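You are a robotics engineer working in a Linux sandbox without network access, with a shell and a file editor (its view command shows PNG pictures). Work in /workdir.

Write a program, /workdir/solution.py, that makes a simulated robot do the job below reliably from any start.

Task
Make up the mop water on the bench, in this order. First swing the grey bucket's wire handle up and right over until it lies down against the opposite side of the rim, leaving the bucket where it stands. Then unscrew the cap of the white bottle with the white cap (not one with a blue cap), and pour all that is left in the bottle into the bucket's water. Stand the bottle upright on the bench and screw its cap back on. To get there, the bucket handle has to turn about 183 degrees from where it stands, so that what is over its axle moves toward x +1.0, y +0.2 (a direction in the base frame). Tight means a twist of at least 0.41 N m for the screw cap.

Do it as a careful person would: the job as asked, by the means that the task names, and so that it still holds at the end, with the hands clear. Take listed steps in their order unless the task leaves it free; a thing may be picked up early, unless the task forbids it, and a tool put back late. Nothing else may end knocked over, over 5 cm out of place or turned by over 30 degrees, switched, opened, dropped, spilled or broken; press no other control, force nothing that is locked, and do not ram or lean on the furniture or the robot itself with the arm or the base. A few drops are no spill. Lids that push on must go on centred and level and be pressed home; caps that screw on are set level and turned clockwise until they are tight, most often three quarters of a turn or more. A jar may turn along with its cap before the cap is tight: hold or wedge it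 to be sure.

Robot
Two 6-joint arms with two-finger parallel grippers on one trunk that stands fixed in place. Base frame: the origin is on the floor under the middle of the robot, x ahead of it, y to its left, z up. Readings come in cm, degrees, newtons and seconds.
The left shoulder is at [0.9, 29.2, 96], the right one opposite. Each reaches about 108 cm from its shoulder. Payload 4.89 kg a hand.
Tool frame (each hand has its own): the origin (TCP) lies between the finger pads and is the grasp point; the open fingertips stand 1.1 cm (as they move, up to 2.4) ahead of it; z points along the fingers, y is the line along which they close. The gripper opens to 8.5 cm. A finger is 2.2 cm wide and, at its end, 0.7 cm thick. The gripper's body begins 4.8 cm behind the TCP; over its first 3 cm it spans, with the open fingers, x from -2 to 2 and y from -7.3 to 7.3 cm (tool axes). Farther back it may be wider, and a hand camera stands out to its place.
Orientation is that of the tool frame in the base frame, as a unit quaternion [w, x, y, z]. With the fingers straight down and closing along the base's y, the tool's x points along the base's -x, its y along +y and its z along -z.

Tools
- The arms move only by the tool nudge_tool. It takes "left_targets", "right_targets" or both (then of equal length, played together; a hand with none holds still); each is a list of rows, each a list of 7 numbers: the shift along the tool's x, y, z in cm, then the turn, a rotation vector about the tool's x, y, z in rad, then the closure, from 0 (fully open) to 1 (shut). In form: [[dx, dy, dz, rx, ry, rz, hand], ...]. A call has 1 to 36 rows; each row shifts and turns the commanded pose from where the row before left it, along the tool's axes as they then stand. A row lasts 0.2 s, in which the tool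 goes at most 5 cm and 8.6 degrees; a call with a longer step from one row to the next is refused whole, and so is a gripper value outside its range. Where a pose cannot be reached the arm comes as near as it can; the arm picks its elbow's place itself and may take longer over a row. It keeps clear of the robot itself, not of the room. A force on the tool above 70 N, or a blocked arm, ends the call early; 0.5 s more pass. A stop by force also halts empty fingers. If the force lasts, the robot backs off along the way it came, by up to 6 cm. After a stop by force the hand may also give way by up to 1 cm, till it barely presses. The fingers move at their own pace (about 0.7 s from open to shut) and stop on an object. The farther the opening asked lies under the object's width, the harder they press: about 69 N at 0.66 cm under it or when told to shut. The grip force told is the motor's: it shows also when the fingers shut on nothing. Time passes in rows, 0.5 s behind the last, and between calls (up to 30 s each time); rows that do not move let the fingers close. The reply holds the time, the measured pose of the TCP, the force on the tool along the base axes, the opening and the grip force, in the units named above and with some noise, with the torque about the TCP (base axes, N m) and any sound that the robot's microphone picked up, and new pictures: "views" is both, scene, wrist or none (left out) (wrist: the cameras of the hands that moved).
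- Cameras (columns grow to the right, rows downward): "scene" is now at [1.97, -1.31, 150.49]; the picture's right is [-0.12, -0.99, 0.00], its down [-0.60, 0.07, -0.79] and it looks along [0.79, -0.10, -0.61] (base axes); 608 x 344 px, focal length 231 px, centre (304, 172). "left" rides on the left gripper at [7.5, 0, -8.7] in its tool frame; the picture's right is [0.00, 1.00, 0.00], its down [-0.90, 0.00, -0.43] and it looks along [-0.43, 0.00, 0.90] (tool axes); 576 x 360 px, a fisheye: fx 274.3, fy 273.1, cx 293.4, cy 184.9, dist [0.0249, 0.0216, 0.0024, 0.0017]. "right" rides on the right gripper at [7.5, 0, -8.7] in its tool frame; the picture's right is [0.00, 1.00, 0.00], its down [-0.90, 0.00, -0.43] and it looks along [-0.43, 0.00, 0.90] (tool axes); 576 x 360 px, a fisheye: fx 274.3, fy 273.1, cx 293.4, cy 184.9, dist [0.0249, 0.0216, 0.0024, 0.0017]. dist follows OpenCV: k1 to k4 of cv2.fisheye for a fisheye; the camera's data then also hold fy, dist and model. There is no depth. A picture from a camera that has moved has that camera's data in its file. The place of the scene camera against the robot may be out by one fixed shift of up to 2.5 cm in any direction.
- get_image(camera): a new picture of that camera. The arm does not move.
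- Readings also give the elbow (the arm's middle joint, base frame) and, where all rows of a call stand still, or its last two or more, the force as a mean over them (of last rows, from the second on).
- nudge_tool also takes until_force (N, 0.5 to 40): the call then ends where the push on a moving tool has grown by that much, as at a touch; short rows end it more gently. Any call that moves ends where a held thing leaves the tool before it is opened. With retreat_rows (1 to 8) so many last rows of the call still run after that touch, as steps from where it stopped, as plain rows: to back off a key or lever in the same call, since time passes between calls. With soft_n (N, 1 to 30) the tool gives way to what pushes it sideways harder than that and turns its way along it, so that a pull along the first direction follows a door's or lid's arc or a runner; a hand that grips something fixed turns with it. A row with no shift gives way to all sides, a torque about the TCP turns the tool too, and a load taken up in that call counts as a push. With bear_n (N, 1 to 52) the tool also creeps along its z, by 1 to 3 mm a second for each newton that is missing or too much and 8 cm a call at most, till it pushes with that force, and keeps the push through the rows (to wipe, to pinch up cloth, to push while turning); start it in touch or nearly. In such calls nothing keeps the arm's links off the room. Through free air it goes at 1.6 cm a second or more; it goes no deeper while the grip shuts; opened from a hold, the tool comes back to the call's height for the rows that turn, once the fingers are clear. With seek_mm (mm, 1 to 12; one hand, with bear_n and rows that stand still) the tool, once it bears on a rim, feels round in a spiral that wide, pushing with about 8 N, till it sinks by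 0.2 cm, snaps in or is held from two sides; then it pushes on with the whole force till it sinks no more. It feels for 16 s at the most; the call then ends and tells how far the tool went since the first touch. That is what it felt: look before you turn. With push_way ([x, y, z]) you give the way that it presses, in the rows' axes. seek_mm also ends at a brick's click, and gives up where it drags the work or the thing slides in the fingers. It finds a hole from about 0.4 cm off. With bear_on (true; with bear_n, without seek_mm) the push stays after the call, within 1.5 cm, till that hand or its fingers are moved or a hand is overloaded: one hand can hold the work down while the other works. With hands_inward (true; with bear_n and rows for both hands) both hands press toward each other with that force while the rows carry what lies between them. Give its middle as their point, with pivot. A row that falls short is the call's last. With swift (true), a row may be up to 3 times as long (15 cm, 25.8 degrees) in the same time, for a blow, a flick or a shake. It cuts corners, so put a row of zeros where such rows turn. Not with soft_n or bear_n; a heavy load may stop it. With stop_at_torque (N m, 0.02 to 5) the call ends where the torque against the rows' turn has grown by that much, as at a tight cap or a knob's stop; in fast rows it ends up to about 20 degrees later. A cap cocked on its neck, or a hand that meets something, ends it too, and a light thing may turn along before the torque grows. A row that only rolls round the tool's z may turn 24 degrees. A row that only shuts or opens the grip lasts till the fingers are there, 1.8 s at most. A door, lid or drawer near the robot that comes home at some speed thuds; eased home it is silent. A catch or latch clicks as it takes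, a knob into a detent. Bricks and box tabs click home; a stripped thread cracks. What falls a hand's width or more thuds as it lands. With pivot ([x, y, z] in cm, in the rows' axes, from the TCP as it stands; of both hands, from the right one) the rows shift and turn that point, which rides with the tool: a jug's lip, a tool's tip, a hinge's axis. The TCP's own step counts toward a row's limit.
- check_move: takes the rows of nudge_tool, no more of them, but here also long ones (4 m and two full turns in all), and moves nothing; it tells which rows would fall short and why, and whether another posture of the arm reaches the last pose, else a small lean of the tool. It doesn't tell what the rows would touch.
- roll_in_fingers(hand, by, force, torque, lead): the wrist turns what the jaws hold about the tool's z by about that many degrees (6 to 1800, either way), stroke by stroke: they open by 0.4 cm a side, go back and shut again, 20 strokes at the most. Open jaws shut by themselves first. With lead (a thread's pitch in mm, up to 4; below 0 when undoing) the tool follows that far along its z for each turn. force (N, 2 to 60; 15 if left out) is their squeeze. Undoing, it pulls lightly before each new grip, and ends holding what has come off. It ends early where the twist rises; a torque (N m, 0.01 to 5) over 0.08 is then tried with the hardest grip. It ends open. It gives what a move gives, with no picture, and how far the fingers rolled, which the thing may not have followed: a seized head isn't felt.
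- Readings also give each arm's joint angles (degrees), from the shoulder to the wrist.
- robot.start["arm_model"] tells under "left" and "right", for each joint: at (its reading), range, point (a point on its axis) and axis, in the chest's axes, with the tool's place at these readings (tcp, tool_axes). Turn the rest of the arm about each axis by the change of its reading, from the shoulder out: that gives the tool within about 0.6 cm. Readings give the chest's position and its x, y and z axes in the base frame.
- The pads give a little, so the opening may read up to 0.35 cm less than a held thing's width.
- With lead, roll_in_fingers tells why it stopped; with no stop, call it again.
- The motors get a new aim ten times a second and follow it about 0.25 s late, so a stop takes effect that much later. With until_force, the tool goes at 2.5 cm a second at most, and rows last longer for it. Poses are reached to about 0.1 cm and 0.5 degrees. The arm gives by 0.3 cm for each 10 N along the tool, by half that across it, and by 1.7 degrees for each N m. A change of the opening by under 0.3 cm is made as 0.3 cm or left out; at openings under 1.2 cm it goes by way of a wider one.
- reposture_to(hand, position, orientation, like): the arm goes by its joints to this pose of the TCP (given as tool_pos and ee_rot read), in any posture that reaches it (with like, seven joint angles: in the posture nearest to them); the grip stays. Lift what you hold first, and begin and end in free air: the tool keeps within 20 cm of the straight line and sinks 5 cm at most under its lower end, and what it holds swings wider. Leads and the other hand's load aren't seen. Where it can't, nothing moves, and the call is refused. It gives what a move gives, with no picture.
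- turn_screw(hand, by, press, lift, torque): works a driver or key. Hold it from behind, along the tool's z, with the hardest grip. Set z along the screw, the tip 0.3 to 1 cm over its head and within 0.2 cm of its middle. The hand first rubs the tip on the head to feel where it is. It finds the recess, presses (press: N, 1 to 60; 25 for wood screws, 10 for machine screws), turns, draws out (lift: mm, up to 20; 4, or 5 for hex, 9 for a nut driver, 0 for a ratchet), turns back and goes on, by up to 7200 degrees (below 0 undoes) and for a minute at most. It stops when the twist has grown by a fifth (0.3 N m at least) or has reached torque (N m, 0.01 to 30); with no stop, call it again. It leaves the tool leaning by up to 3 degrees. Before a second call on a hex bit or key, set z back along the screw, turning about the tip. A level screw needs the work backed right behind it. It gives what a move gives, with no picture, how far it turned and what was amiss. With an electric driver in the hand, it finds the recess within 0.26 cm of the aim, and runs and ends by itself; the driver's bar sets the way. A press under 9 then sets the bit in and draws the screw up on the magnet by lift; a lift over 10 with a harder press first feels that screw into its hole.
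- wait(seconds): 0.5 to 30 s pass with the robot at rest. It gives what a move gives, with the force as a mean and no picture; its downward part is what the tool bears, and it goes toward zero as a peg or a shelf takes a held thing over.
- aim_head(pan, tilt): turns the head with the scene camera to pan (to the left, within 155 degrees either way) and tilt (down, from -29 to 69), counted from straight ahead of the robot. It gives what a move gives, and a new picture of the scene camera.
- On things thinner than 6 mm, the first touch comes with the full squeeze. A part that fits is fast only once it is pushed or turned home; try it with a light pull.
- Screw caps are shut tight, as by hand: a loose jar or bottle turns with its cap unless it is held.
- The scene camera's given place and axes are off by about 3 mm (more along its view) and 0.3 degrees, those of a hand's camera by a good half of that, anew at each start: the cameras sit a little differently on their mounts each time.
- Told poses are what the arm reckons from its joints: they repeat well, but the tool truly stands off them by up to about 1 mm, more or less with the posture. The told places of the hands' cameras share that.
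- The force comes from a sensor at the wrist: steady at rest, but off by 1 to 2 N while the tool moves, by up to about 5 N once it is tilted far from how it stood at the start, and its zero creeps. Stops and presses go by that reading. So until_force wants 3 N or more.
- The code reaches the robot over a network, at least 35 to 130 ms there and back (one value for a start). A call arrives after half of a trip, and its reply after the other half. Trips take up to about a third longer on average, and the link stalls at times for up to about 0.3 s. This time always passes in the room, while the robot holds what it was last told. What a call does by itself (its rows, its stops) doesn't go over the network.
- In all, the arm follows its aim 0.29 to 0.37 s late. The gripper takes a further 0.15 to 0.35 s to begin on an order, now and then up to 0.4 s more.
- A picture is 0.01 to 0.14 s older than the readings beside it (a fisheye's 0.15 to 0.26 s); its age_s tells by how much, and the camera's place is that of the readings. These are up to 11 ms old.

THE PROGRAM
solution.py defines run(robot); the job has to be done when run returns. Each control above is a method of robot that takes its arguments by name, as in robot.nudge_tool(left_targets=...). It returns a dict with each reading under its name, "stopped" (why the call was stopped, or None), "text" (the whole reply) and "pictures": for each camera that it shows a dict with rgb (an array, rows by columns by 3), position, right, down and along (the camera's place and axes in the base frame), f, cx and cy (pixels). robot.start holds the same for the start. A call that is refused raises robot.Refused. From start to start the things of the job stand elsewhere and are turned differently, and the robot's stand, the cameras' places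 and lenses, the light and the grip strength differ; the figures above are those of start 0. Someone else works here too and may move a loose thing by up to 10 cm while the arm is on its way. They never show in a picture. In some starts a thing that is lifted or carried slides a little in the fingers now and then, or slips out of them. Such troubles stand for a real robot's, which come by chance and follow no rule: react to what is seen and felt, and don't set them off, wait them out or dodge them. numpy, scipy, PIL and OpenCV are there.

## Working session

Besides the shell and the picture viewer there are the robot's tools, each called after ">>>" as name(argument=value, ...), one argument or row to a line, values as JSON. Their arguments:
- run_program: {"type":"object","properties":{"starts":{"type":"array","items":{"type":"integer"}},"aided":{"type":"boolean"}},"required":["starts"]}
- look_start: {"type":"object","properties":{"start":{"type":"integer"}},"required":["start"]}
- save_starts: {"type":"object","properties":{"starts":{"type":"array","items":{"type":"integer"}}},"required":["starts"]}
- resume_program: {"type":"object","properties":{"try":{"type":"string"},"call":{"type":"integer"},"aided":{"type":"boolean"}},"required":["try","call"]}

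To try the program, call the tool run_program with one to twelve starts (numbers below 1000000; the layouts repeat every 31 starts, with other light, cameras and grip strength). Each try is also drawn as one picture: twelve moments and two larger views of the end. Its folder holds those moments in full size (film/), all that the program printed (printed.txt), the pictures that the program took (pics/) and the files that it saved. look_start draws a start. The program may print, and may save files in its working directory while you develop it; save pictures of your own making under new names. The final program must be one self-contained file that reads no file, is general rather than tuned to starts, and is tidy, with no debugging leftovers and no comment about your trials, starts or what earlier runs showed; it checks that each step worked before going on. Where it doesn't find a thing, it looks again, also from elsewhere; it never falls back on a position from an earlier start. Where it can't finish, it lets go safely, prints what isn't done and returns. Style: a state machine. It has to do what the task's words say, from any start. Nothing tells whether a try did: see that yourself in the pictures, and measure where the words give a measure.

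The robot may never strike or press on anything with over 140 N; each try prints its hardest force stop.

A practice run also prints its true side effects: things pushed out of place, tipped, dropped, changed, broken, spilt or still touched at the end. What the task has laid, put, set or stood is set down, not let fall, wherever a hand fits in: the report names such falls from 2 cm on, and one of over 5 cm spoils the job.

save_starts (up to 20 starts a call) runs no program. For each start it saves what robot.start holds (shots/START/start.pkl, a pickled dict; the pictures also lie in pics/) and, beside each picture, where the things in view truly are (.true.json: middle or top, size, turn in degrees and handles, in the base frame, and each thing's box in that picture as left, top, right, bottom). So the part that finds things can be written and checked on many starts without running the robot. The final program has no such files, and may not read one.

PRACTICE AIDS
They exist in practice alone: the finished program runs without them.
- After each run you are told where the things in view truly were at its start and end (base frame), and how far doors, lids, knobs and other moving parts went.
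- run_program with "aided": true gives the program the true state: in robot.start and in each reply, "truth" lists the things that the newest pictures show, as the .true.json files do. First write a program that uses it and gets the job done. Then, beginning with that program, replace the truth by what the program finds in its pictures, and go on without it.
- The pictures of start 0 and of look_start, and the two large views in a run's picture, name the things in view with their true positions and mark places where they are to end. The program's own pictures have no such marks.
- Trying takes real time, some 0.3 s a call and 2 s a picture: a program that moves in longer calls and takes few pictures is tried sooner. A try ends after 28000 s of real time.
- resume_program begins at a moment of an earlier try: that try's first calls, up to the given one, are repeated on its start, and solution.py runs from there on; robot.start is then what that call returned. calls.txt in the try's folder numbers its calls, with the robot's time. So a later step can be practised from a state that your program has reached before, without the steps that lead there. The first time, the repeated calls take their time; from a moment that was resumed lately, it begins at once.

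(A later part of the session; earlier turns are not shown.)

```bash
cd /workdir; cat src/c_work.py src/d_plans.py
```

```text
def grid(centre, steps, counts):
    """Points round a centre, so many steps to either side along each axis."""
    lines = [c + step * np.arange(-count, count + 1) for c, step, count in zip(centre, steps, counts)]
    return np.stack(np.meshgrid(*lines, indexing="ij"), -1).reshape(-1, len(lines))


def peaks(places, scores, count, apart):
    """The best places that lie well apart."""
    found = []
    for _ in range(count):
        found.append(places[scores.argmax()])
        scores = np.where(np.linalg.norm(places - found[-1], axis=1) < apart, -9.0, scores)
    return found


def ring(radius, height, squareness=2.0, yaw=0.0, count=40):
    """A closed level curve round the origin: a circle or a rounded square."""
    angles = np.linspace(0, 360, count + 1)
    bulge = (np.abs(heading(angles)) ** squareness).sum(1, keepdims=True) ** (-1 / squareness)
    return radius * bulge * heading(angles + yaw) + height * UP


def outline(view, place, rings, count=48):
    """The closed curve that the camera sees round a convex thing at a place, in steps of equal length in the picture."""
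    corners = np.concatenate(rings)
    pixels = view.project(place + corners)
    hull = cv2.convexHull(pixels.astype(np.float32), returnPoints=False)[:, 0]
    hull = np.append(hull, hull[0])
    run = np.append(0, np.cumsum(np.linalg.norm(np.diff(pixels[hull], axis=0), axis=1)))
    return np.column_stack([np.interp(np.linspace(0, run[-1], count + 1), run, corners[hull, k]) for k in range(3)])


def support(views, shape, places, blur):
    """How well the edges in the views match a thing at each of the places. shape(view, place) gives its curves."""
    middle, at = places.mean(0), places[:, None]
    return np.mean([view.edges(at + curve[:-1], at + curve[1:], blur).mean(-1)
                    for view in views for curve in shape(view, middle)], 0)


def settle(views, shape, place, step, rise=0):
    """The place nearby where a thing matches best, and how well. It keeps its height unless rise is 1."""
    for size, blur in ((step, 1.8), (step / 2.5, 1.0), (step / 6, 0.7)):
        places = grid(place, [size] * 3, [3, 3, 3 * rise])
        scores = support(views, shape, places, blur)
        place = places[scores.argmax()]
    return place, scores.max()


def rim_shape(view, place):
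    return [ring(RIM_RADIUS, BUCKET_HEIGHT - 0.3, count=72)]


def bucket_shape(view, place):
    lip = [ring(RIM_RADIUS - 0.05, BUCKET_HEIGHT - 0.15), ring(RIM_RADIUS + 0.25, BUCKET_HEIGHT - 0.65)]
    return [ring(RIM_RADIUS - 0.2, BUCKET_HEIGHT - 0.1, count=72), outline(view, place, lip, 72),
            outline(view, place, lip + [ring(BUCKET_FOOT_RADIUS, 0.3)], 96)]


def find_bucket(views):
    """The middle of the bucket's foot, and how well it matches."""
    places = grid([68, 8, 86], [1.5, 1.5, 2.0], [16, 26, 6])
    guesses = peaks(places, support(views, rim_shape, places, 3.0), 4, 5)
    return max((settle(views, bucket_shape, guess, 0.7, rise=1) for guess in guesses), key=lambda found: found[1])


def find_edge(views, bucket):
    """The x of the bench's front edge: where the light top begins in front of the bucket."""
    xs = bucket[0] - np.arange(5, 36, 0.25)
    places = np.stack(np.broadcast_arrays(xs[:, None], bucket[1] + np.arange(-60, 50, 2.0), bucket[2]), -1)
    steps = [np.where(view.seen(places) > 0.9, view.whiteness(places + 0.7 * AHEAD) - view.whiteness(places - 0.7 * AHEAD), 0)
             for view in views]
    return xs[np.clip(steps, -0.2, 0.4).mean((0, 2)).argmax()]


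def behind_bucket(view, bucket, points):
    """Which points near the rim the bucket hides from the camera."""
    along = points[..., None, :] + np.arange(0.5, 20)[:, None] * unit(view.eye - points)[..., None, :] - bucket
    return ((np.hypot(along[..., 0], along[..., 1]) < RIM_RADIUS + 0.1) & (along[..., 2] < BUCKET_HEIGHT)).any(-1)


def grip_support(views, bucket, sides):
    """How plainly the handle's white grip shows, lying on each of the sides, in the view that shows it best."""
    out = heading(sides)[:, None]
    axis = np.cross(UP, out)
    middle = bucket + HANDLE_RADIUS * out + (BUCKET_HEIGHT - AXLE_UNDER_RIM + HANDLE_RADIUS * np.radians(HANDLE_REST)) * UP
    core = middle + np.linspace(-0.45, 0.45, 13)[:, None] * GRIP_LENGTH * axis
    ends = middle + np.array([[-1], [1]]) * (GRIP_LENGTH / 2 + 0.6) * axis
    scores = []
    for view in views:
        across = unit(np.cross(axis, view.eye - middle)) * GRIP_RADIUS
        shown = view.seen(core) * ~behind_bucket(view, bucket, core)
        white = view.whiteness(core)
        flanks = [np.clip(white - view.whiteness(core + 1.7 * s * across), -0.3, 0.3) for s in (-1, 1)]
        lines = [view.edges(core + s * across - 0.2 * axis, core + s * across + 0.2 * axis, 1.2) for s in (-1, 1)]
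        tips = [np.clip(white[:, [0, -1]] - view.whiteness(ends + 0.5 * s * across), -0.3, 0.3) for s in (-1, 1)]
        ridge = (np.minimum(*flanks) + np.mean(flanks, 0)) / 0.6
        scores.append((shown * (ridge + np.minimum(*lines))).mean(1) + (shown[:, [0, -1]] * np.mean(tips, 0)).mean(1) / 0.6)
    return np.max(scores, 0)


def find_handle(views, bucket, sides):
    """The side, of those given, on which the handle lies, and how plainly it shows there."""
    scores = grip_support(views, bucket, sides)
    return sides[scores.argmax()], scores.max()


def bottle_shape(yaw, capped):
    body = [ring(half, height, 3.7, yaw) for half, height in BOTTLE_PROFILE]
    top = ring(CAP_RADIUS - 0.02, CAP_TOP - 0.15) if capped else ring(NECK_WIDTH / 2, MOUTH_HEIGHT, 3.7, yaw)
    return lambda view, place: [outline(view, place, body, 72), top]


def cap_contrast(views, tops):
    """How much whiter than its surroundings a disc of the cap's size is at each of the places."""
    at, scores = tops[:, None], []
    for view in views:
        inside = np.sort(view.whiteness(at + ring(0.6 * CAP_RADIUS, 0, count=8)))[:, 2]
        outside = np.sort(view.whiteness(at + ring(1.35 * CAP_RADIUS, 0, count=16)))[:, -5]
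        scores.append(np.clip(inside - outside, -0.1, 0.2) / 0.2 * view.seen(tops))
    return np.mean(scores, 0)


def find_bottle(views, near, reach, capped=True):
    """The middle of the standing bottle's foot within reach of a place, the bearing of a face, and how well it matches."""
    step = np.clip(min(np.linalg.norm(view.eye - near) for view in views) / 120, 0.25, 0.5)
    places = grid(near, [step] * 3, [int(reach / step)] * 2 + [0])
    if capped:
        scores = cap_contrast(views, places + CAP_TOP * UP) + support(views, lambda *_: [ring(CAP_RADIUS, CAP_TOP, count=16)], places, 1.0)
    else:
        scores = support(views, lambda *_: [ring(BOTTLE_WIDTH / 2 + 0.2, 17.4)], places, 3.0)
    found = []
    for place in peaks(places, scores, 4, 1.5):
        yaws = np.arange(0, 90, 15)
        for spread in (9, 4):
            fits = [(*settle(views, bottle_shape(yaw, capped), place, step / 2), yaw) for yaw in yaws]
            place, score, yaw = max(fits, key=lambda fit: fit[1])
            yaws = yaw + np.array([-1, -0.5, 0, 0.5, 1]) * spread
        white = cap_contrast(views, place[None] + CAP_TOP * UP)[0] if capped else 0.5
        found.append((place, yaw, score + 0.2 * (white - 0.5)))
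    return max(found, key=lambda fit: fit[2])


HOLD_HEIGHT = 13.0
PINCH_DEPTH = 1.5
CARRY_LIFT = 1.5
POUR_LIFT = 4.0
LOOK_LIFT = 10.0
POUR_TILT = 166.0
NOBODY = np.zeros((0, 4))
BOTTLE_SPHERES = [(4.2, 4.2), (7.5, 4.2), (11.0, 4.2), (15.0, 4.2), (19.5, 2.3)]


def looking(eye, target, flip):
    """The tool's pose that puts its camera at eye, with the target in the part of the picture that is free of fingers."""
    R = axes(np.subtract(target, eye), -flip * UP) @ turn([0, 1, 0], 14)
    return pose(eye - R @ CAMERA_PLACE, R)


def watching(hand, flip):
    """Where a hand waits, out of the other's way, with the bench in its camera."""
    side = 1 if hand == "left" else -1
    return looking(np.array([32.0, 64 * side, 140]), [62, 8 * side, 100], flip)


def waiting_hull(body, hand):
    arm, flip = body.arm[hand], body.flip(hand)
    return arm.hull(arm.inverse(watching(hand, flip), flip), FULL_OPENING)


def fork_path(room, lean, skew, roll):
    """Poses and openings that lift the handle's grip on one finger, cage it over the top and let it down on the other."""
    out = heading(room.handle_side)
    axis, s = np.cross(UP, out), np.radians(skew)
    way = lambda angle: np.cos(np.radians(angle)) * out + np.sin(np.radians(angle)) * UP
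    angles = np.linspace(HANDLE_REST, 184 - HANDLE_REST, 49)
    openings = np.interp(angles, [20, 50, 130, 160], [FULL_OPENING, 2.4, 2.4, FULL_OPENING])
    lifts = (openings / 2 - GRIP_RADIUS) * np.interp(angles, [60, 120], [1, -1]) - np.interp(angles, [HANDLE_REST, 10], [0.7, 0])
    path = []
    for angle, opening, lift in zip(angles, openings, lifts):
        slope = np.interp(angle, [0, 180], [lean, 180 - lean])
        z, y = -np.cos(s) * way(slope) - np.sin(s) * axis, roll * way(slope + 90)
        depth = (1.2 - HALF_FINGER * abs(np.sin(s))) / np.cos(s) - fingertip(opening)
        p = room.axle + HANDLE_RADIUS * way(angle) + 2 * np.sign(skew) * axis + depth * z + lift * roll * y
        path.append(pose(p, np.column_stack([np.cross(y, z), y, z])))
    return np.array(path), openings


def plan_swing(body, room):
    """The hand and the lean, skew and roll of its fingers that leave the most room for the swing."""
    best, choice = 0.0, None
    for hand, lean, skew, roll in product(body.arm, (45, 37), (0, -15, 15, -30, 30, -45, 45, -55, 55), (1, -1)):
        path, openings = fork_path(room, lean, skew, roll)
        path = np.array([backed(path[0], 9), *path[::4], backed(path[-1], 7)])
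        margin = body.margin(hand, path, opening=FULL_OPENING, fingers=False, others=waiting_hull(body, body.OTHER[hand]))
        score = min(margin, 1.0) + 0.1 * min(margin, 4.0) - 0.004 * abs(skew) - 0.01 * abs(lean - 45)
        if score > best:
            best, choice = score, (hand, lean, skew, roll)
    if choice is None:
        raise Trouble("no hand can swing the handle")
    return choice


def holding(foot, direction):
    """The left hand's pose, level, round the standing bottle."""
    return pose(foot + HOLD_HEIGHT * UP, axes(heading(direction), UP))


def pinching(cap, direction, pitch=0.0):
    """The right hand's pose with its fingertips round the middle of a level cap: from above, leaning by pitch."""
    z = np.sin(np.radians(pitch)) * heading(direction) - np.cos(np.radians(pitch)) * UP
    return pose(cap - PINCH_DEPTH * z, axes(z, -heading(direction)))


def cap_over(foot, lift=0.0):
    """The middle of the cap of the standing bottle, or a place above it."""
    return foot + (CAP_TOP - CAP_HEIGHT / 2 + lift) * UP


def bottle_load(T, foot):
    """Spheres round the bottle that stands at foot, in the axes of a tool at T."""
    spheres = np.array([(*(foot + height * UP), radius) for height, radius in BOTTLE_SPHERES])
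    return placed(np.linalg.inv(T), spheres)


def pour_path(room, direction, sense):
    """Poses that tip the bottle over to one side with its mouth above the middle of the bucket."""
    tilts = np.linspace(0, POUR_TILT, 57)
    heights = np.interp(tilts, [0, 30, 90, 135, POUR_TILT], [18.0, 17.0, 11.0, 12.5, 13.5])
    forward = heading(direction)
    path = []
    for tilt, height in zip(tilts, heights):
        R = axes(forward, UP) @ turn([0, 0, 1], sense * tilt)
        mouth = (MOUTH_HEIGHT - HOLD_HEIGHT) * R[:, 0] + sense * R[:, 1] + forward
        path.append(pose(room.bucket + (BUCKET_HEIGHT + height) * UP - mouth * [1, 1, 0], R))


def plan_pour(body, room, foot, direction, others):
    """Corners of a way out from under the right hand and up to the bucket, and the pouring path; None if there is none."""
    stand = holding(foot, direction)
    options = dict(flip=-1, opening=BOTTLE_WIDTH, load=bottle_load(stand, foot), bottle=False, others=others)
    best, choice, lifted = 0.5, None, shifted(stand, POUR_LIFT * UP)
    for toward, sense in product((-30, -15, -45, 0), (1, -1)):
        path = pour_path(room, toward, sense)
        pouring = min(2.5, body.margin("left", path[::4], **options))
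        for back, aside in product((13, 17), (0, 20, -20)):
            if pouring > best:
                out = shifted(lifted, -back * heading(direction + aside))
                way = [lifted, out, shifted(out, (path[0, 2, 3] - out[2, 3]) * UP), path[0]]
                margin = min(pouring, body.margin("left", through(way, 3, 6), **options))
                if margin > best:
                    best, choice = margin, (way, path)
    return choice


def station(body, foot, directions):
    """How easily the right hand works the cap of a bottle at foot while the left holds it from each of the directions,
    and the hull of the right arm as it waits above."""
    left, right = body.arm["left"], body.arm["right"]
    low, high = right.inverse(np.array([pinching(cap_over(foot, lift), 0) for lift in (0, LOOK_LIFT)]), 1)
    low[5] = high[5] = 0
    turning = np.array([(*low[:5], roll) for roll in range(-180, 180, 30)])
    above = min(right.ease(np.array([low, high])) / 3, body.gap("right", turning, opening=5.0, bottle=False, others=NOBODY))
    paths = np.array([[backed(T, 11), backed(T, 5), T] for T in (holding(foot, d) for d in directions)])
    margins = body.margin("left", paths, flip=-1, opening=FULL_OPENING, bottle=False, others=right.hull(low, 5.0)[:29])
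    return np.minimum(margins, above), right.hull(high, 2 * CAP_RADIUS)


def plan_hold(body, room):
    """The direction, square to two faces, from which the left hand can hold the bottle where it stands; else None."""
    directions = [d for d in wrap(room.bottle_yaw + np.arange(0, 360, 90)) if -95 < d < 25]
    if directions and room.bottle[0] > room.edge + 6 and np.linalg.norm(room.bottle - room.bucket) > RIM_RADIUS + 7:
        margins, waiting = station(body, room.bottle, directions)
        for margin, direction in sorted(zip(margins, directions), reverse=True):
            if margin > 1.2 and plan_pour(body, room, room.bottle, direction, waiting):
                return direction
    return None


def plan_shift(body, room):
    """Corners of the right hand's way as it carries the bottle by its cap to a place where the left hand can hold it."""
    spots = np.array([(room.edge + depth, y, room.top) for depth in (8, 11, 14, 17) for y in room.bucket[1] - np.arange(14, 38, 2)])
    directions, options = np.arange(-75, 1, 10), []
    for spot in spots[np.linalg.norm(spots - room.bucket, axis=1) > RIM_RADIUS + 9]:
        margins, waiting = station(body, spot, directions)
        merits = np.minimum(margins, 4) + 0.1 * (spot[0] - room.edge) - 0.03 * np.linalg.norm(spot - room.bottle)
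        options += [(merit, spot, d, waiting) for merit, margin, d in zip(merits, margins, directions) if margin > 2]
    for _, spot, direction, waiting in sorted(options, key=lambda option: -option[0]):
        way = plan_carry(body, room, spot, wrap(direction - room.bottle_yaw, 90))
        if way and plan_pour(body, room, spot, direction, waiting):
            return spot, way
    raise Trouble("there is no place where both hands reach the bottle")


def plan_carry(body, room, spot, twist):
    """The least leaning grip on the cap, and the corners from there to the spot with the bottle turned by twist."""
    for pitch, direction, bow in product((0, 15, 30, 45), (0, 25, -25, 50), (0, 6)):
        start = pinching(cap_over(room.bottle), direction - twist / 2, pitch)
        end = pinching(cap_over(spot), direction + twist / 2, pitch)
        middle = shifted(pinching(cap_over((room.bottle + spot) / 2), direction, pitch), [0, -bow, 0])
        way = [start, *(shifted(T, CARRY_LIFT * UP) for T in (start, middle, end)), end]
        ends = np.array([[backed(T, LOOK_LIFT), T] for T in (start, end)])
        if (body.margin("right", ends, opening=FULL_OPENING, bottle=False).min() > 2 and
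                body.margin("right", through(way[1:-1], 3, 6), opening=2 * CAP_RADIUS, bottle=False,
                            load=bottle_load(start, room.bottle)) > 1.2):
            return way
    return None
```

```bash
cd /workdir; cat src/e_job.py dev/a1.py dev/harness.py dev/build.sh dev/data.py dev/per.py
```

```text
class Job:
    """The state machine: each state does one step, checks it and returns the next state."""

    def __init__(self, robot):
        self.robot, self.room = robot, Room()
        self.body = Body(robot, self.room)

    def look(self, hand, target, distance, direction, dips=(50, 40, 60)):
        """A picture of a place, looking about in a direction and well down, from a pose that the hand gets to easily."""
        body = self.body
        for aside, dip in product((0, -20, 20, -40, 40), dips):
            sight = unit(heading(direction + aside) - np.tan(np.radians(dip)) * UP)
            goal = looking(target - distance * sight, target, body.flip(hand))
            if body.margin(hand, goal[None]) > 3.5:
                body.travel(hand, goal)
                return body.picture(hand)
        raise Trouble("the %s hand finds no place to look from" % hand)

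    def withdraw(self, hand):
        self.body.travel(hand, watching(hand, self.body.flip(hand)))

    def survey(self):
        body, room = self.body, self.room
        tag("survey")
        views = [self.look(hand, np.array([66, y, 104]), 52, -3 * y) for hand, y in (("left", 9), ("right", -9))]
        see_room(views, room)
        tag("overhead")
        self.look("left", room.bucket + BUCKET_HEIGHT * UP, 33, -20, (70, 60))
        return self.swing_handle

    def swing_handle(self):
        body, room = self.body, self.room
        hand, *lie = plan_swing(body, room)
        path, openings = fork_path(room, *lie)
        self.withdraw(body.OTHER[hand])
        body.travel(hand, backed(path[0], 9))
        tag("prefork")
        views = [body.picture(h) for h in body.arm]
        see_room(views, room)
        path, openings = fork_path(room, *lie)
        body.go(hand, backed(path[0], 9), path[0], step=1.0)
        body.follow(hand, path[1:], openings[1:])
        body.go(hand, backed(path[-1], 7), step=1.5)
        tag("postfork")
        body.picture(hand)
        self.withdraw(hand)
        tag("check")
        views = [body.picture(h) for h in body.arm]
        return self.find_bottle

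    def find_bottle(self):
        body, room = self.body, self.room
        tag("findbottle")
        see_bottle([self.look("right", cap_over(room.bottle), 30, 0, (65, 55, 45))], room)
        self.direction = plan_hold(body, room)
        return self.shift_bottle if self.direction is None else self.hold_bottle

    def still_there(self):
        room = self.room
        before = room.bottle
        see_bottle([self.body.picture("right")], room)
        if np.linalg.norm(room.bottle - before) > 1.5:
            print("MOVED", before, room.bottle)
            return False
        return True

    def set_down(self, hand, stand):
        body = self.body
        stopped = body.move(hand, shifted(stand, -2.5 * UP), step=0.4, until_force=5)
        print("set down", stopped, body.pose(hand)[2, 3] - stand[2, 3])

    def shift_bottle(self):
        body, room = self.body, self.room
        spot, way = plan_shift(body, room)
        body.grip("right", 6.0)
        body.travel("right", backed(way[0], LOOK_LIFT))
        tag("prepinch")
        planned = room.bottle
        if not self.still_there():
            return self.find_bottle
        way[:2] = [shifted(T, room.bottle - planned) for T in way[:2]]
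        body.go("right", backed(way[0], 4), way[0], step=1.0)
        body.grip("right", 0)
        tag("pinched")
        body.picture("right")
        body.go("right", way[1], step=0.5)
        body.go("right", *way[2:-1], step=1.5, angle=5.0)
        self.set_down("right", way[-1])
        room.bottle = spot
        room.bottle_yaw += bearing(way[-1][:3, 1]) - bearing(way[0][:3, 1])
        body.grip("right", 6.0)
        body.go("right", backed(body.aim["right"], LOOK_LIFT), step=1.5)
        tag("stood")
        see_bottle([body.picture("right")], room)
        self.direction = plan_hold(body, room)
        return self.shift_bottle if self.direction is None else self.hold_bottle

    def hover(self, angle):
        body = self.body
        body.travel("right", body.rolled("right", pinching(cap_over(self.room.bottle, LOOK_LIFT), 0), angle))

    def hold_bottle(self):
        body, room = self.body, self.room
        body.grip("right", 6.0)
        self.hover(-90)
        body.bend_wrist("left", -1)
        body.travel("left", backed(holding(room.bottle, self.direction), 11))
        tag("prehold")
        if not self.still_there():
            return self.find_bottle
        body.picture("left")
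        self.stand = holding(room.bottle, self.direction)
        body.go("left", backed(self.stand, 7), self.stand, step=1.2)
        width = body.grip("left", 0)
        if abs(width - BOTTLE_WIDTH) > 0.5:
            raise Trouble("no grip")
        return self.unscrew_cap

    def unscrew_cap(self):
        body, room = self.body, self.room
        tag("cap")
        views = [body.picture("right")]
        body.spin("right", 90)
        see_cap(views + [body.picture("right")], room)
        body.spin("right", 0)
        grip = pose(cap_over(room.bottle, PINCH_DEPTH), body.aim["right"][:3, :3])
        body.go("right", shifted(grip, 3 * UP), grip, step=1.0)
        body.grip("right", 0)
        tag("capheld")
        body.picture("left"); body.picture("right")
        body.roll("right", by=-900, force=50, lead=-3)
        body.go("right", shifted(body.aim["right"], 3 * UP), step=0.5)
        body.go("right", shifted(body.aim["right"], (LOOK_LIFT - 3.8) * UP), step=1.5)
        tag("capoff0")
        body.picture("right")
        body.spin("right", 0)
        tag("capoff")
        body.picture("left"); body.picture("right")
        return self.pour

    def pour(self):
        body, room = self.body, self.room
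        way, path = plan_pour(body, room, room.bottle, self.direction, body.hull("right"))
        way[0] = shifted(self.stand, POUR_LIFT * UP)
        body.rest(1)
        body.go("left", way[0], step=0.5)
        body.rest(1)
        body.go("left", *way[1:], step=2.5, angle=5.0)
        body.rest(1)
        tag("prepour")
        body.picture("left")
        stopped = body.follow("left", path[1:])
        for _ in range(2):
            body.rest(2)
        tag("poured")
        body.picture("left")
        stopped = body.follow("left", path[-3::-2])
        body.rest(1)
        tag("postpour")
        body.picture("left")
        body.go("left", *way[::-1], step=2.5, angle=5.0)
        body.rest(1)
        self.set_down("left", self.stand)
        body.grip("left", FULL_OPENING)
        body.go("left", self.stand)
        body.grip("left", 0)
        body.rest(1)
        return self.seat_cap

    def seat_cap(self):
        body, room = self.body, self.room
        tag("mouth")
        body.picture("left")
        see_cap([body.picture("right")], room)
        offset = see_held_cap(body)
        R = body.aim["right"][:3, :3]
        T = pose(room.bottle + (MOUTH_HEIGHT + CAP_HEIGHT) * UP - R @ offset, R)
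        body.go("right", shifted(T, 1.0 * UP), step=1.5)
        tag("overmouth")
        body.picture("left"); body.picture("right")
        body.move("right", shifted(T, -2.0 * UP), step=0.3, until_force=5)
        tag("touch")
        body.picture("left")
        if body.pose("right")[2, 3] > T[2, 3] - 0.7:
            body.follow("right", [body.aim["right"]] * 10, bear_n=10, seek_mm=4)
            tag("sought")
            body.picture("left")
        return self.tighten_cap

    def tighten_cap(self):
        body, room = self.body, self.room
        body.roll("right", by=720, force=30, lead=3, torque=0.8)
        tag("tight")
        body.picture("left"); body.picture("right")
        body.grip("right", 0)
        body.move("right", pose(body.aim["right"][:3, 3], body.aim["right"][:3, :3] @ turn([0, 0, 1], 30)), angle=1.5, stop_at_torque=0.8)
        return self.finish

    def finish(self):
        body = self.body
        body.grip("right", 6.0)
        body.go("right", shifted(body.aim["right"], LOOK_LIFT * UP), step=1.5)
        body.grip("left", FULL_OPENING)
        body.go("left", backed(body.aim["left"], 11), step=1.2)
        tag("end")
        body.picture("left"); body.picture("right")
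        return None
_R=[None]
def see_room(views,room):
    th=_R[0].truth; room.top=86.0; room.bucket=np.array([*th['bucket']['centre'][:2],86.0]); room.handle_side=th['bucket']['yaw']-90
    if room.edge is None:
        pic=_R[0].start['pictures']['right']; xs=np.arange(35,70,0.1); ys=np.arange(-60,-10,1.0)
        d=np.stack(np.broadcast_arrays(xs[:,None],ys[None,:],86.0),-1)-pic['position']; x,y,z=d@pic['right'],d@pic['down'],d@pic['along']
        r=np.hypot(x,y); t=np.arctan2(r,z); s=t*(1+t*t*(0.025+t*t*0.0216))/r
        g=cv2.remap(pic['rgb'].astype(np.float32).mean(2),(pic['cx']+pic['f']*x*s).astype(np.float32),(pic['cy']+pic['f']*y*s).astype(np.float32),1)
        prof=np.median(g,1); room.edge=round((xs[np.argmax(prof[6:]-prof[:-6])+3]+0.8-2.4)/5)*5+2.4; print('edge',room.edge)
    see_bottle(views,room)
def see_bottle(views,room):
    o=_R[0].truth['neutral cleaner bottle']; room.bottle=np.array([*o['centre'][:2],86.0]); room.bottle_yaw=o['yaw']
def see_cap(views,room): see_bottle(views,room)
def see_held_cap(body):
    c=_R[0].truth['screw cap']; T=body.pose('right'); o=T[:3,:3].T@(np.array(c['centre'])+0.9*UP-T[:3,3]); print('cap in hand',o,c['tilt']); o[1]=0; return o
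def run(robot):
    robot=Spy(robot); _R[0]=robot; job=Job(robot); state=job.survey
    for _ in range(20):
        print('=====',state.__name__)
        try: state=state()
        except (Trouble,robot.Refused) as e:
            print('TROUBLE',e); tag('trouble'); job.body.picture('left'); job.body.picture('right'); robot.get_image(camera='scene'); break
        if state is None: break
    print(' '*3000)


import pickle as _pickle
np.set_printoptions(precision=2, suppress=True, linewidth=200)


_MODEL = {'left': {'at': [17.78, -10.15, 0.0, 62.44, 52.29, 90.0, 17.78], 'range': [[-170.0, 170.0], [-95.0, 112.0], [0.0, 0.0], [2.0, 164.0], [-66.0, 273.0], [-170.0, 170.0], [-175.0, 175.0]], 'point': [[6.0, 42.0, 0.0], [1.79, 28.86, 0.0], [1.79, 28.86, 0.0], [-1.34, 43.62, 41.84], [28.19, 34.15, 65.81], [24.31, 22.05, 65.81], [33.83, 19.0, 55.81]], 'axis': [[0.0, 0.0, -1.0], [0.3054, 0.9522, 0.0], [0.0, 0.0, 0.0], [0.3054, 0.9522, 0.0], [-0.3054, -0.9522, 0.0], [0.9522, -0.3054, -0.0001], [0.0001, 0.0, 1.0]], 'slides': [False, False, False, False, False, False, False], 'tcp': [33.83, 19.0, 41.6], 'tool_axes': [[-1.0, 0.0, 0.0001], [0.0, 1.0, 0.0], [-0.0001, 0.0, -1.0]]}, 'right': {'at': [25.04, -2.02, 0.0, 55.56, 53.53, 89.99, 25.05], 'range': [[-170.0, 170.0], [-95.0, 112.0], [0.0, 0.0], [2.0, 164.0], [-66.0, 273.0], [-170.0, 170.0], [-175.0, 175.0]], 'point': [[6.0, -42.0, 0.0], [0.16, -29.5, 0.0], [0.16, -29.5, 0.0], [4.35, -42.0, 42.47], [32.92, -28.65, 65.76], [27.54, -17.14, 65.76], [36.6, -12.91, 55.76]], 'axis': [[0.0, 0.0, 1.0], [-0.4233, 0.906, 0.0], [0.0, 0.0, 0.0], [-0.4233, 0.906, 0.0], [0.4233, -0.906, 0.0], [-0.906, -0.4233, 0.0003], [-0.0003, 0.0001, -1.0]], 'slides': [False, False, False, False, False, False, False], 'tcp': [36.59, -12.91, 41.56], 'tool_axes':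 [[-1.0, 0.0001, 0.0003], [0.0001, 1.0, 0.0001], [-0.0003, 0.0001, -1.0]]}}


_TAG=['']; _LOG=[]
def tag(t): _TAG[0]=t; print('==',t)
class Spy:
    def __init__(self, robot, verbose=True):
        self._r = robot; self.start = robot.start; self.Refused = robot.Refused; self.n = 0; self.verbose = verbose; self.last=robot.start
        if 'arm_model' not in self.start: self.start = dict(self.start, arm_model=_MODEL); print('(model added)')
        self.truth = {t['name']: t for t in robot.start.get('truth', [])}

    def __getattr__(self, name):
        f = getattr(self._r, name)

        def call(**kw):
            rep = f(**kw); self.n += 1
            now={t['name']: t for t in rep.get('truth', []) or []}; self.truth.update(now)
            if 'left_tool_pos' in rep: self.last=rep
            hs = [h for h in ('left', 'right') if h + '_targets' in kw or kw.get('hand') == h]
            if name == 'wait': hs = ['left', 'right']
            opts = {k: v for k, v in kw.items() if not k.endswith('targets') and k not in ('views', 'position', 'orientation', 'like')}
            s = f"   #{self.n} {name[:5]} {opts if opts else ''} t={rep.get('t')}"
            for h in hs:
                s += f" {h[0].upper()}x{len(kw.get(h + '_targets', []))} p={rep[h + '_tool_pos']} F={rep[h + '_force']} T={rep[h + '_wrist_torque']} w={rep[h + '_grip_width']} g={rep[h + '_grip_force']} q={[round(a) for a in rep[h + '_joint angles']]}".replace(', ',',')
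            known = ('t:', 'left_', 'right_', 'chest', 'head pan', 'stops so far', 'left joints allow', 'right joints allow','taken')
            extra = [l for l in rep.get('text', '').split('\n') if l and not l.startswith(known)]
            if rep.get('stopped'): s += ' STOP: ' + str(rep['stopped'])
            if extra: s += ' || ' + ' | '.join(e for e in extra if e != rep.get('stopped'))[:600]
            if name=='get_image':
                c=kw['camera']
                _LOG.append(dict(n=self.n,tag=_TAG[0],camera=c,position=np.array(rep['pictures'][c]['position']).tolist(),truth=dict(self.truth),now=list(now),
                                 reading={k:v for k,v in self.last.items() if k.startswith(('left_','right_'))}))
                _pickle.dump(_LOG,open('log.pkl','wb'))
                for k,t in now.items():
                    if k=='bucket handle': s+=f" H{t['now']}"
                    elif k in ('bucket','neutral cleaner bottle','screw cap'): s+=f" {k.split()[-1]}{t['centre']} y{t['yaw']} t{t['tilt']}".replace(', ',',')
            if self.verbose: print(s)
            return rep
        return call
#!/bin/bash
cd /workdir; cat src/a_geom.py src/b_motion.py $(ls src/c_*.py src/d_*.py src/e_*.py 2>/dev/null) dev/harness.py "$@" > solution.py; python3 -m py_compile solution.py
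import pickle,glob,json,os,numpy as np,cv2
from cam import loadpic
def items(pattern,tags=None,camera=None):
    out=[]
    for d in sorted(glob.glob('/workdir/runs/'+pattern)):
        if not os.path.exists(d+'/log.pkl'): continue
        js=[(f,json.load(open(f))) for f in sorted(glob.glob(d+'/pics/*.json')) if 'true' not in f and '/000_' not in f]
        k=0
        for e in pickle.load(open(d+'/log.pkl','rb')):
            while not (js[k][0].endswith(e['camera']+'.json') and np.allclose(js[k][1]['position'],e['position'],atol=0.02)): k+=1
            e=dict(e,file=js[k][0].replace('.json','.png'),run=os.path.basename(d)); k+=1
            if (tags is None or e['tag'] in tags) and camera in (None,e['camera']): out.append(e)
    return out
if __name__=='__main__':
    import sys
    print(' '.join(e['file'] for e in items(sys.argv[1],sys.argv[2].split(','),sys.argv[3] if len(sys.argv)>3 else None)))
import glob,sys,time,pickle
for f in sorted(glob.glob('/workdir/src/[a-d]_*.py')): exec(compile(open(f).read(),f,'exec'))
from data import items
from cam import loadpic,save
from truth import load,truth
from rooms import EDG
np.set_printoptions(precision=2,suppress=True,linewidth=200)
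_S=load(0); ARMS={h:Arm(_S,h) for h in ('left','right')}
def hidden(rd):
    return np.concatenate([ARMS[h].hull(np.array(rd[h+'_joint angles'])[Arm.JOINTS],rd[h+'_grip_width']) for h in ARMS])
def view(e,mask=True):
    p=loadpic(e['file']); v=View(p,hidden(e['reading']) if mask else None); v.rgb=p['rgb']; return v
def foot(e,name='neutral cleaner bottle'): return np.array([*e['truth'][name]['centre'][:2],86.0])
def draw(v,pts,im=None,sc=2,col=(255,0,0)):
    if im is None: im=cv2.resize(v.rgb,None,fx=sc,fy=sc,interpolation=cv2.INTER_CUBIC)
    for u in v.project(pts).reshape(-1,2):
        if np.abs(u).max()<5000: cv2.circle(im,tuple(int(round(a)) for a in (u+0.5)*sc-0.5),1,col,-1)
    return im
```

```bash
cd /workdir; cat dev/v4.py dev/v5.py dev/cam.py dev/rooms.py dev/truth.py; cat dev/v2.py dev/v3.py
```

```text
from v3 import *
for r,tb,sv,pre,post in D:
    e=items(r,['survey'])[1]; ts=e['truth']['bucket']['yaw']-90
    b0,s0=find_bucket(sv); b1,s1=settle(sv+[pre,pre],bucket_shape,b0,0.4,1); sp=support([pre],bucket_shape,b1[None],0.7)[0]
    sides=ts+np.arange(-12,12.1,0.5); a,s=find_handle([pre],b1,sides); a2,s2=find_handle([post],b1,sides+180)
    w=find_handle([pre,post],b1,ts+np.r_[60:120:2,240:300:2])[1]
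    chk=[view(x) for x in items(r,['check'])]
    print(f"{r:12s} {b1-tb} {s0:.2f} {s1:.2f} pre {sp:.2f} | side {a-ts:5.1f} {s:.2f} post {a2-ts-180:5.1f} {s2:.2f} wrong {w:.2f} check {find_handle(chk,b1,sides+180)[1]:.2f} {find_handle(chk,b1,sides)[1]:.2f}")
from v3 import *
ims=[]
for r,tb,sv,pre,post in D:
    if r in ('017_start46','015_start16','016_start0','017_start13','017_start47','017_start25'):
        ts=items(r,['survey'])[1]['truth']['bucket']['yaw']-90
        b1=settle(sv+[pre,pre],bucket_shape,find_bucket(sv)[0],0.4,1)[0]
        v,sd=(pre,ts) if '46' in r else (post,ts+180)
        o=heading(sd); ax=np.cross(UP,o); mid=b1+14.55*o+23.74*UP
        v.rgb=(v.rgb*(0.55+0.45*v.free[...,None])).astype(np.uint8)
        im=draw(v,np.concatenate([c+b1 for c in bucket_shape(v,b1)]),sc=1.15)
        draw(v,mid+np.linspace(-4.6,4.6,13)[:,None]*ax,im,1.15,(0,255,0)); ims.append(im)
save(ims,n=3)
import json, cv2, numpy as np
def loadpic(f):
    d=json.load(open(f.replace('.png','.json')))
    d={k:(np.array(v) if isinstance(v,list) else v) for k,v in d.items()}
    d['rgb']=cv2.imread(f)[...,::-1].copy(); return d
def project(pic,P):
    P=np.asarray(P,float); d=P-pic['position']
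    x,y,z=d@pic['right'],d@pic['down'],d@pic['along']
    if 'dist' in pic:
        r=np.hypot(x,y)+1e-9; th=np.arctan2(r,z); k=pic['dist']; t2=th*th
        s=th*(1+t2*(k[0]+t2*(k[1]+t2*(k[2]+t2*k[3]))))/r
        return np.stack([pic['cx']+pic['f']*x*s,pic['cy']+pic['fy']*y*s],-1)
    return np.stack([pic['cx']+pic['f']*x/z,pic['cy']+pic['f']*y/z],-1)
def ray(pic,uv):
    uv=np.asarray(uv,float)
    x=(uv[...,0]-pic['cx'])/pic['f']; y=(uv[...,1]-pic['cy'])/pic.get('fy',pic['f'])
    if 'dist' in pic:
        rd=np.hypot(x,y)+1e-9; th=rd.copy(); k=pic['dist']
        for _ in range(12):
            t2=th*th; th=rd/(1+t2*(k[0]+t2*(k[1]+t2*(k[2]+t2*k[3]))))
        x,y,z=x/rd*np.sin(th),y/rd*np.sin(th),np.cos(th)
    else: z=np.ones_like(x)
    d=x[...,None]*pic['right']+y[...,None]*pic['down']+z[...,None]*pic['along']
    return d/np.linalg.norm(d,axis=-1,keepdims=True)
def plane(pic,o,u,v,half,res,grid=1.0):
    a=np.arange(-half[0],half[0],res); b=np.arange(-half[1],half[1],res)
    P=np.array(o,float)+a[None,:,None]*np.array(u,float)+b[:,None,None]*np.array(v,float)
    uv=project(pic,P).astype(np.float32)
    im=cv2.remap(pic['rgb'],uv[...,0],uv[...,1],cv2.INTER_CUBIC)
    if grid:
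        for i in np.arange(-np.floor(half[0]/grid)*grid,half[0],grid):
            for j in np.arange(-np.floor(half[1]/grid)*grid,half[1],grid):
                c=(int(round((i+half[0])/res)),int(round((j+half[1])/res)))
                cv2.circle(im,c,2 if (i%5==0 and j%5==0) else 1,(255,0,0) if (i==0 or j==0) else (0,200,0),-1)
    return im
def save(ims,f='/workdir/dev/m.png',n=None):
    n=n or len(ims)
    H=max(i.shape[0] for i in ims); W=max(i.shape[1] for i in ims)
    ims=[cv2.copyMakeBorder(i if i.ndim==3 else cv2.cvtColor(i,cv2.COLOR_GRAY2RGB),0,H-i.shape[0],0,W-i.shape[1],0) for i in ims]
    while len(ims)%n: ims.append(np.zeros_like(ims[0]))
    cv2.imwrite(f,np.vstack([np.hstack(ims[i:i+n]) for i in range(0,len(ims),n)])[...,::-1])
from truth import *
import json
EDG=json.load(open('/workdir/dev/edges.json'))
def true_room(Room,s):
    th=truth(s%31); r=Room(); r.top=86.0; r.edge=EDG[str(s%31)]
    r.bucket=np.array([*th['bucket']['centre'][:2],86.0]); r.bottle=np.array([*th['neutral cleaner bottle']['centre'][:2],86.0])
    r.bottle_yaw=th['neutral cleaner bottle']['yaw']; r.handle_side=th['bucket']['yaw']-90
    return r
import pickle, json, numpy as np
def load(s): return pickle.load(open(f'/workdir/shots/{s}/start.pkl','rb'))
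def truth(s):
    th={}
    for c in ['scene','left','right']:
        for t in json.load(open(f'/workdir/shots/{s}/pics/000_{c}.true.json'))['things']: th[t['name']]=t
    return th
from per import *
runs=sorted({e['run'] for e in items(sys.argv[1])})
for r in runs:
    es=items(r,['survey']); vs=[view(e) for e in es]; t=time.time(); e=es[-1]
    b,sc=find_bucket(vs); tb=foot(e,'bucket'); ts=e['truth']['bucket']['yaw']-90
    edge=find_edge(vs,b); sides=np.arange(0,360,1.5); g=grip_support(vs,b,sides); side=sides[g.argmax()]
    other=g[np.abs(wrap(sides-ts))>25].max()
    o=f"{r[4:]:8s} dB={b-tb} {sc:.2f} dE={edge-EDG[str(int(r.split('start')[1])%31)]:5.1f} side {wrap(ts):4.0f} d={wrap(side-ts):5.1f} {g.max():.2f}/{other:.2f} "
    p,yaw,s=find_bottle(vs,b+[4,-35,0],32); o+=f"db={(p-foot(e))[:2]} {wrap(yaw-e['truth']['neutral cleaner bottle']['yaw'],90):3.0f} {s:.2f} {time.time()-t:.1f}s"
    print(o,flush=True)
from per import *
runs=sorted({e['run'] for e in items('01[4-7]*')})
D=[]
for r in runs:
    es=items(r,['survey','prefork','postfork']); 
    if not any(e['tag']=='postfork' for e in es): continue
    tb=foot(es[1],'bucket'); vs=[view(e) for e in es]
    near=lambda tag: min([(np.linalg.norm(v.eye-tb),k) for k,(e,v) in enumerate(zip(es,vs)) if e['tag']==tag])[1]
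    D.append((r,tb,vs[:2],vs[near('prefork')],vs[near('postfork')]))
def ev(shape,name):
    E=[]
    for r,tb,sv,pre,post in D:
        b0=settle(sv,shape,tb+[0.3,-0.3,0.3],0.7,1)[0]; b1=settle(sv+[pre,pre],shape,b0,0.4,1)[0]; b2=settle(sv+[pre,pre,post,post],shape,b1,0.4,1)[0]
        E.append([b0-tb,b1-tb,b2-tb])
    E=np.array(E); print(name,'mean',E.mean(0).ravel(),'sd',E.std(0).ravel(),'max',np.abs(E).max(0).ravel(),flush=True)
lip=[ring(13.45,26.35),ring(13.75,25.85)]; ft=[ring(10.35,0.3)]
if __name__=='__main__':
  ev(bucket_shape,'now   ')
  ev(lambda v,p:[outline(v,p,lip+ft,96)],'outl  ')
  for r,z in ((13.3,26.4),(13.45,26.35),(13.2,26.3)):
    ev(lambda v,p:[ring(r,z,count=72),outline(v,p,lip+ft,96)],f'{r},{z}')
  ev(lambda v,p:[outline(v,p,lip,72),outline(v,p,lip+ft,96)],'lipout')
  ev(lambda v,p:[ring(13.3,26.4,count=72),outline(v,p,lip,72),outline(v,p,lip+ft,96)],'three ')
```

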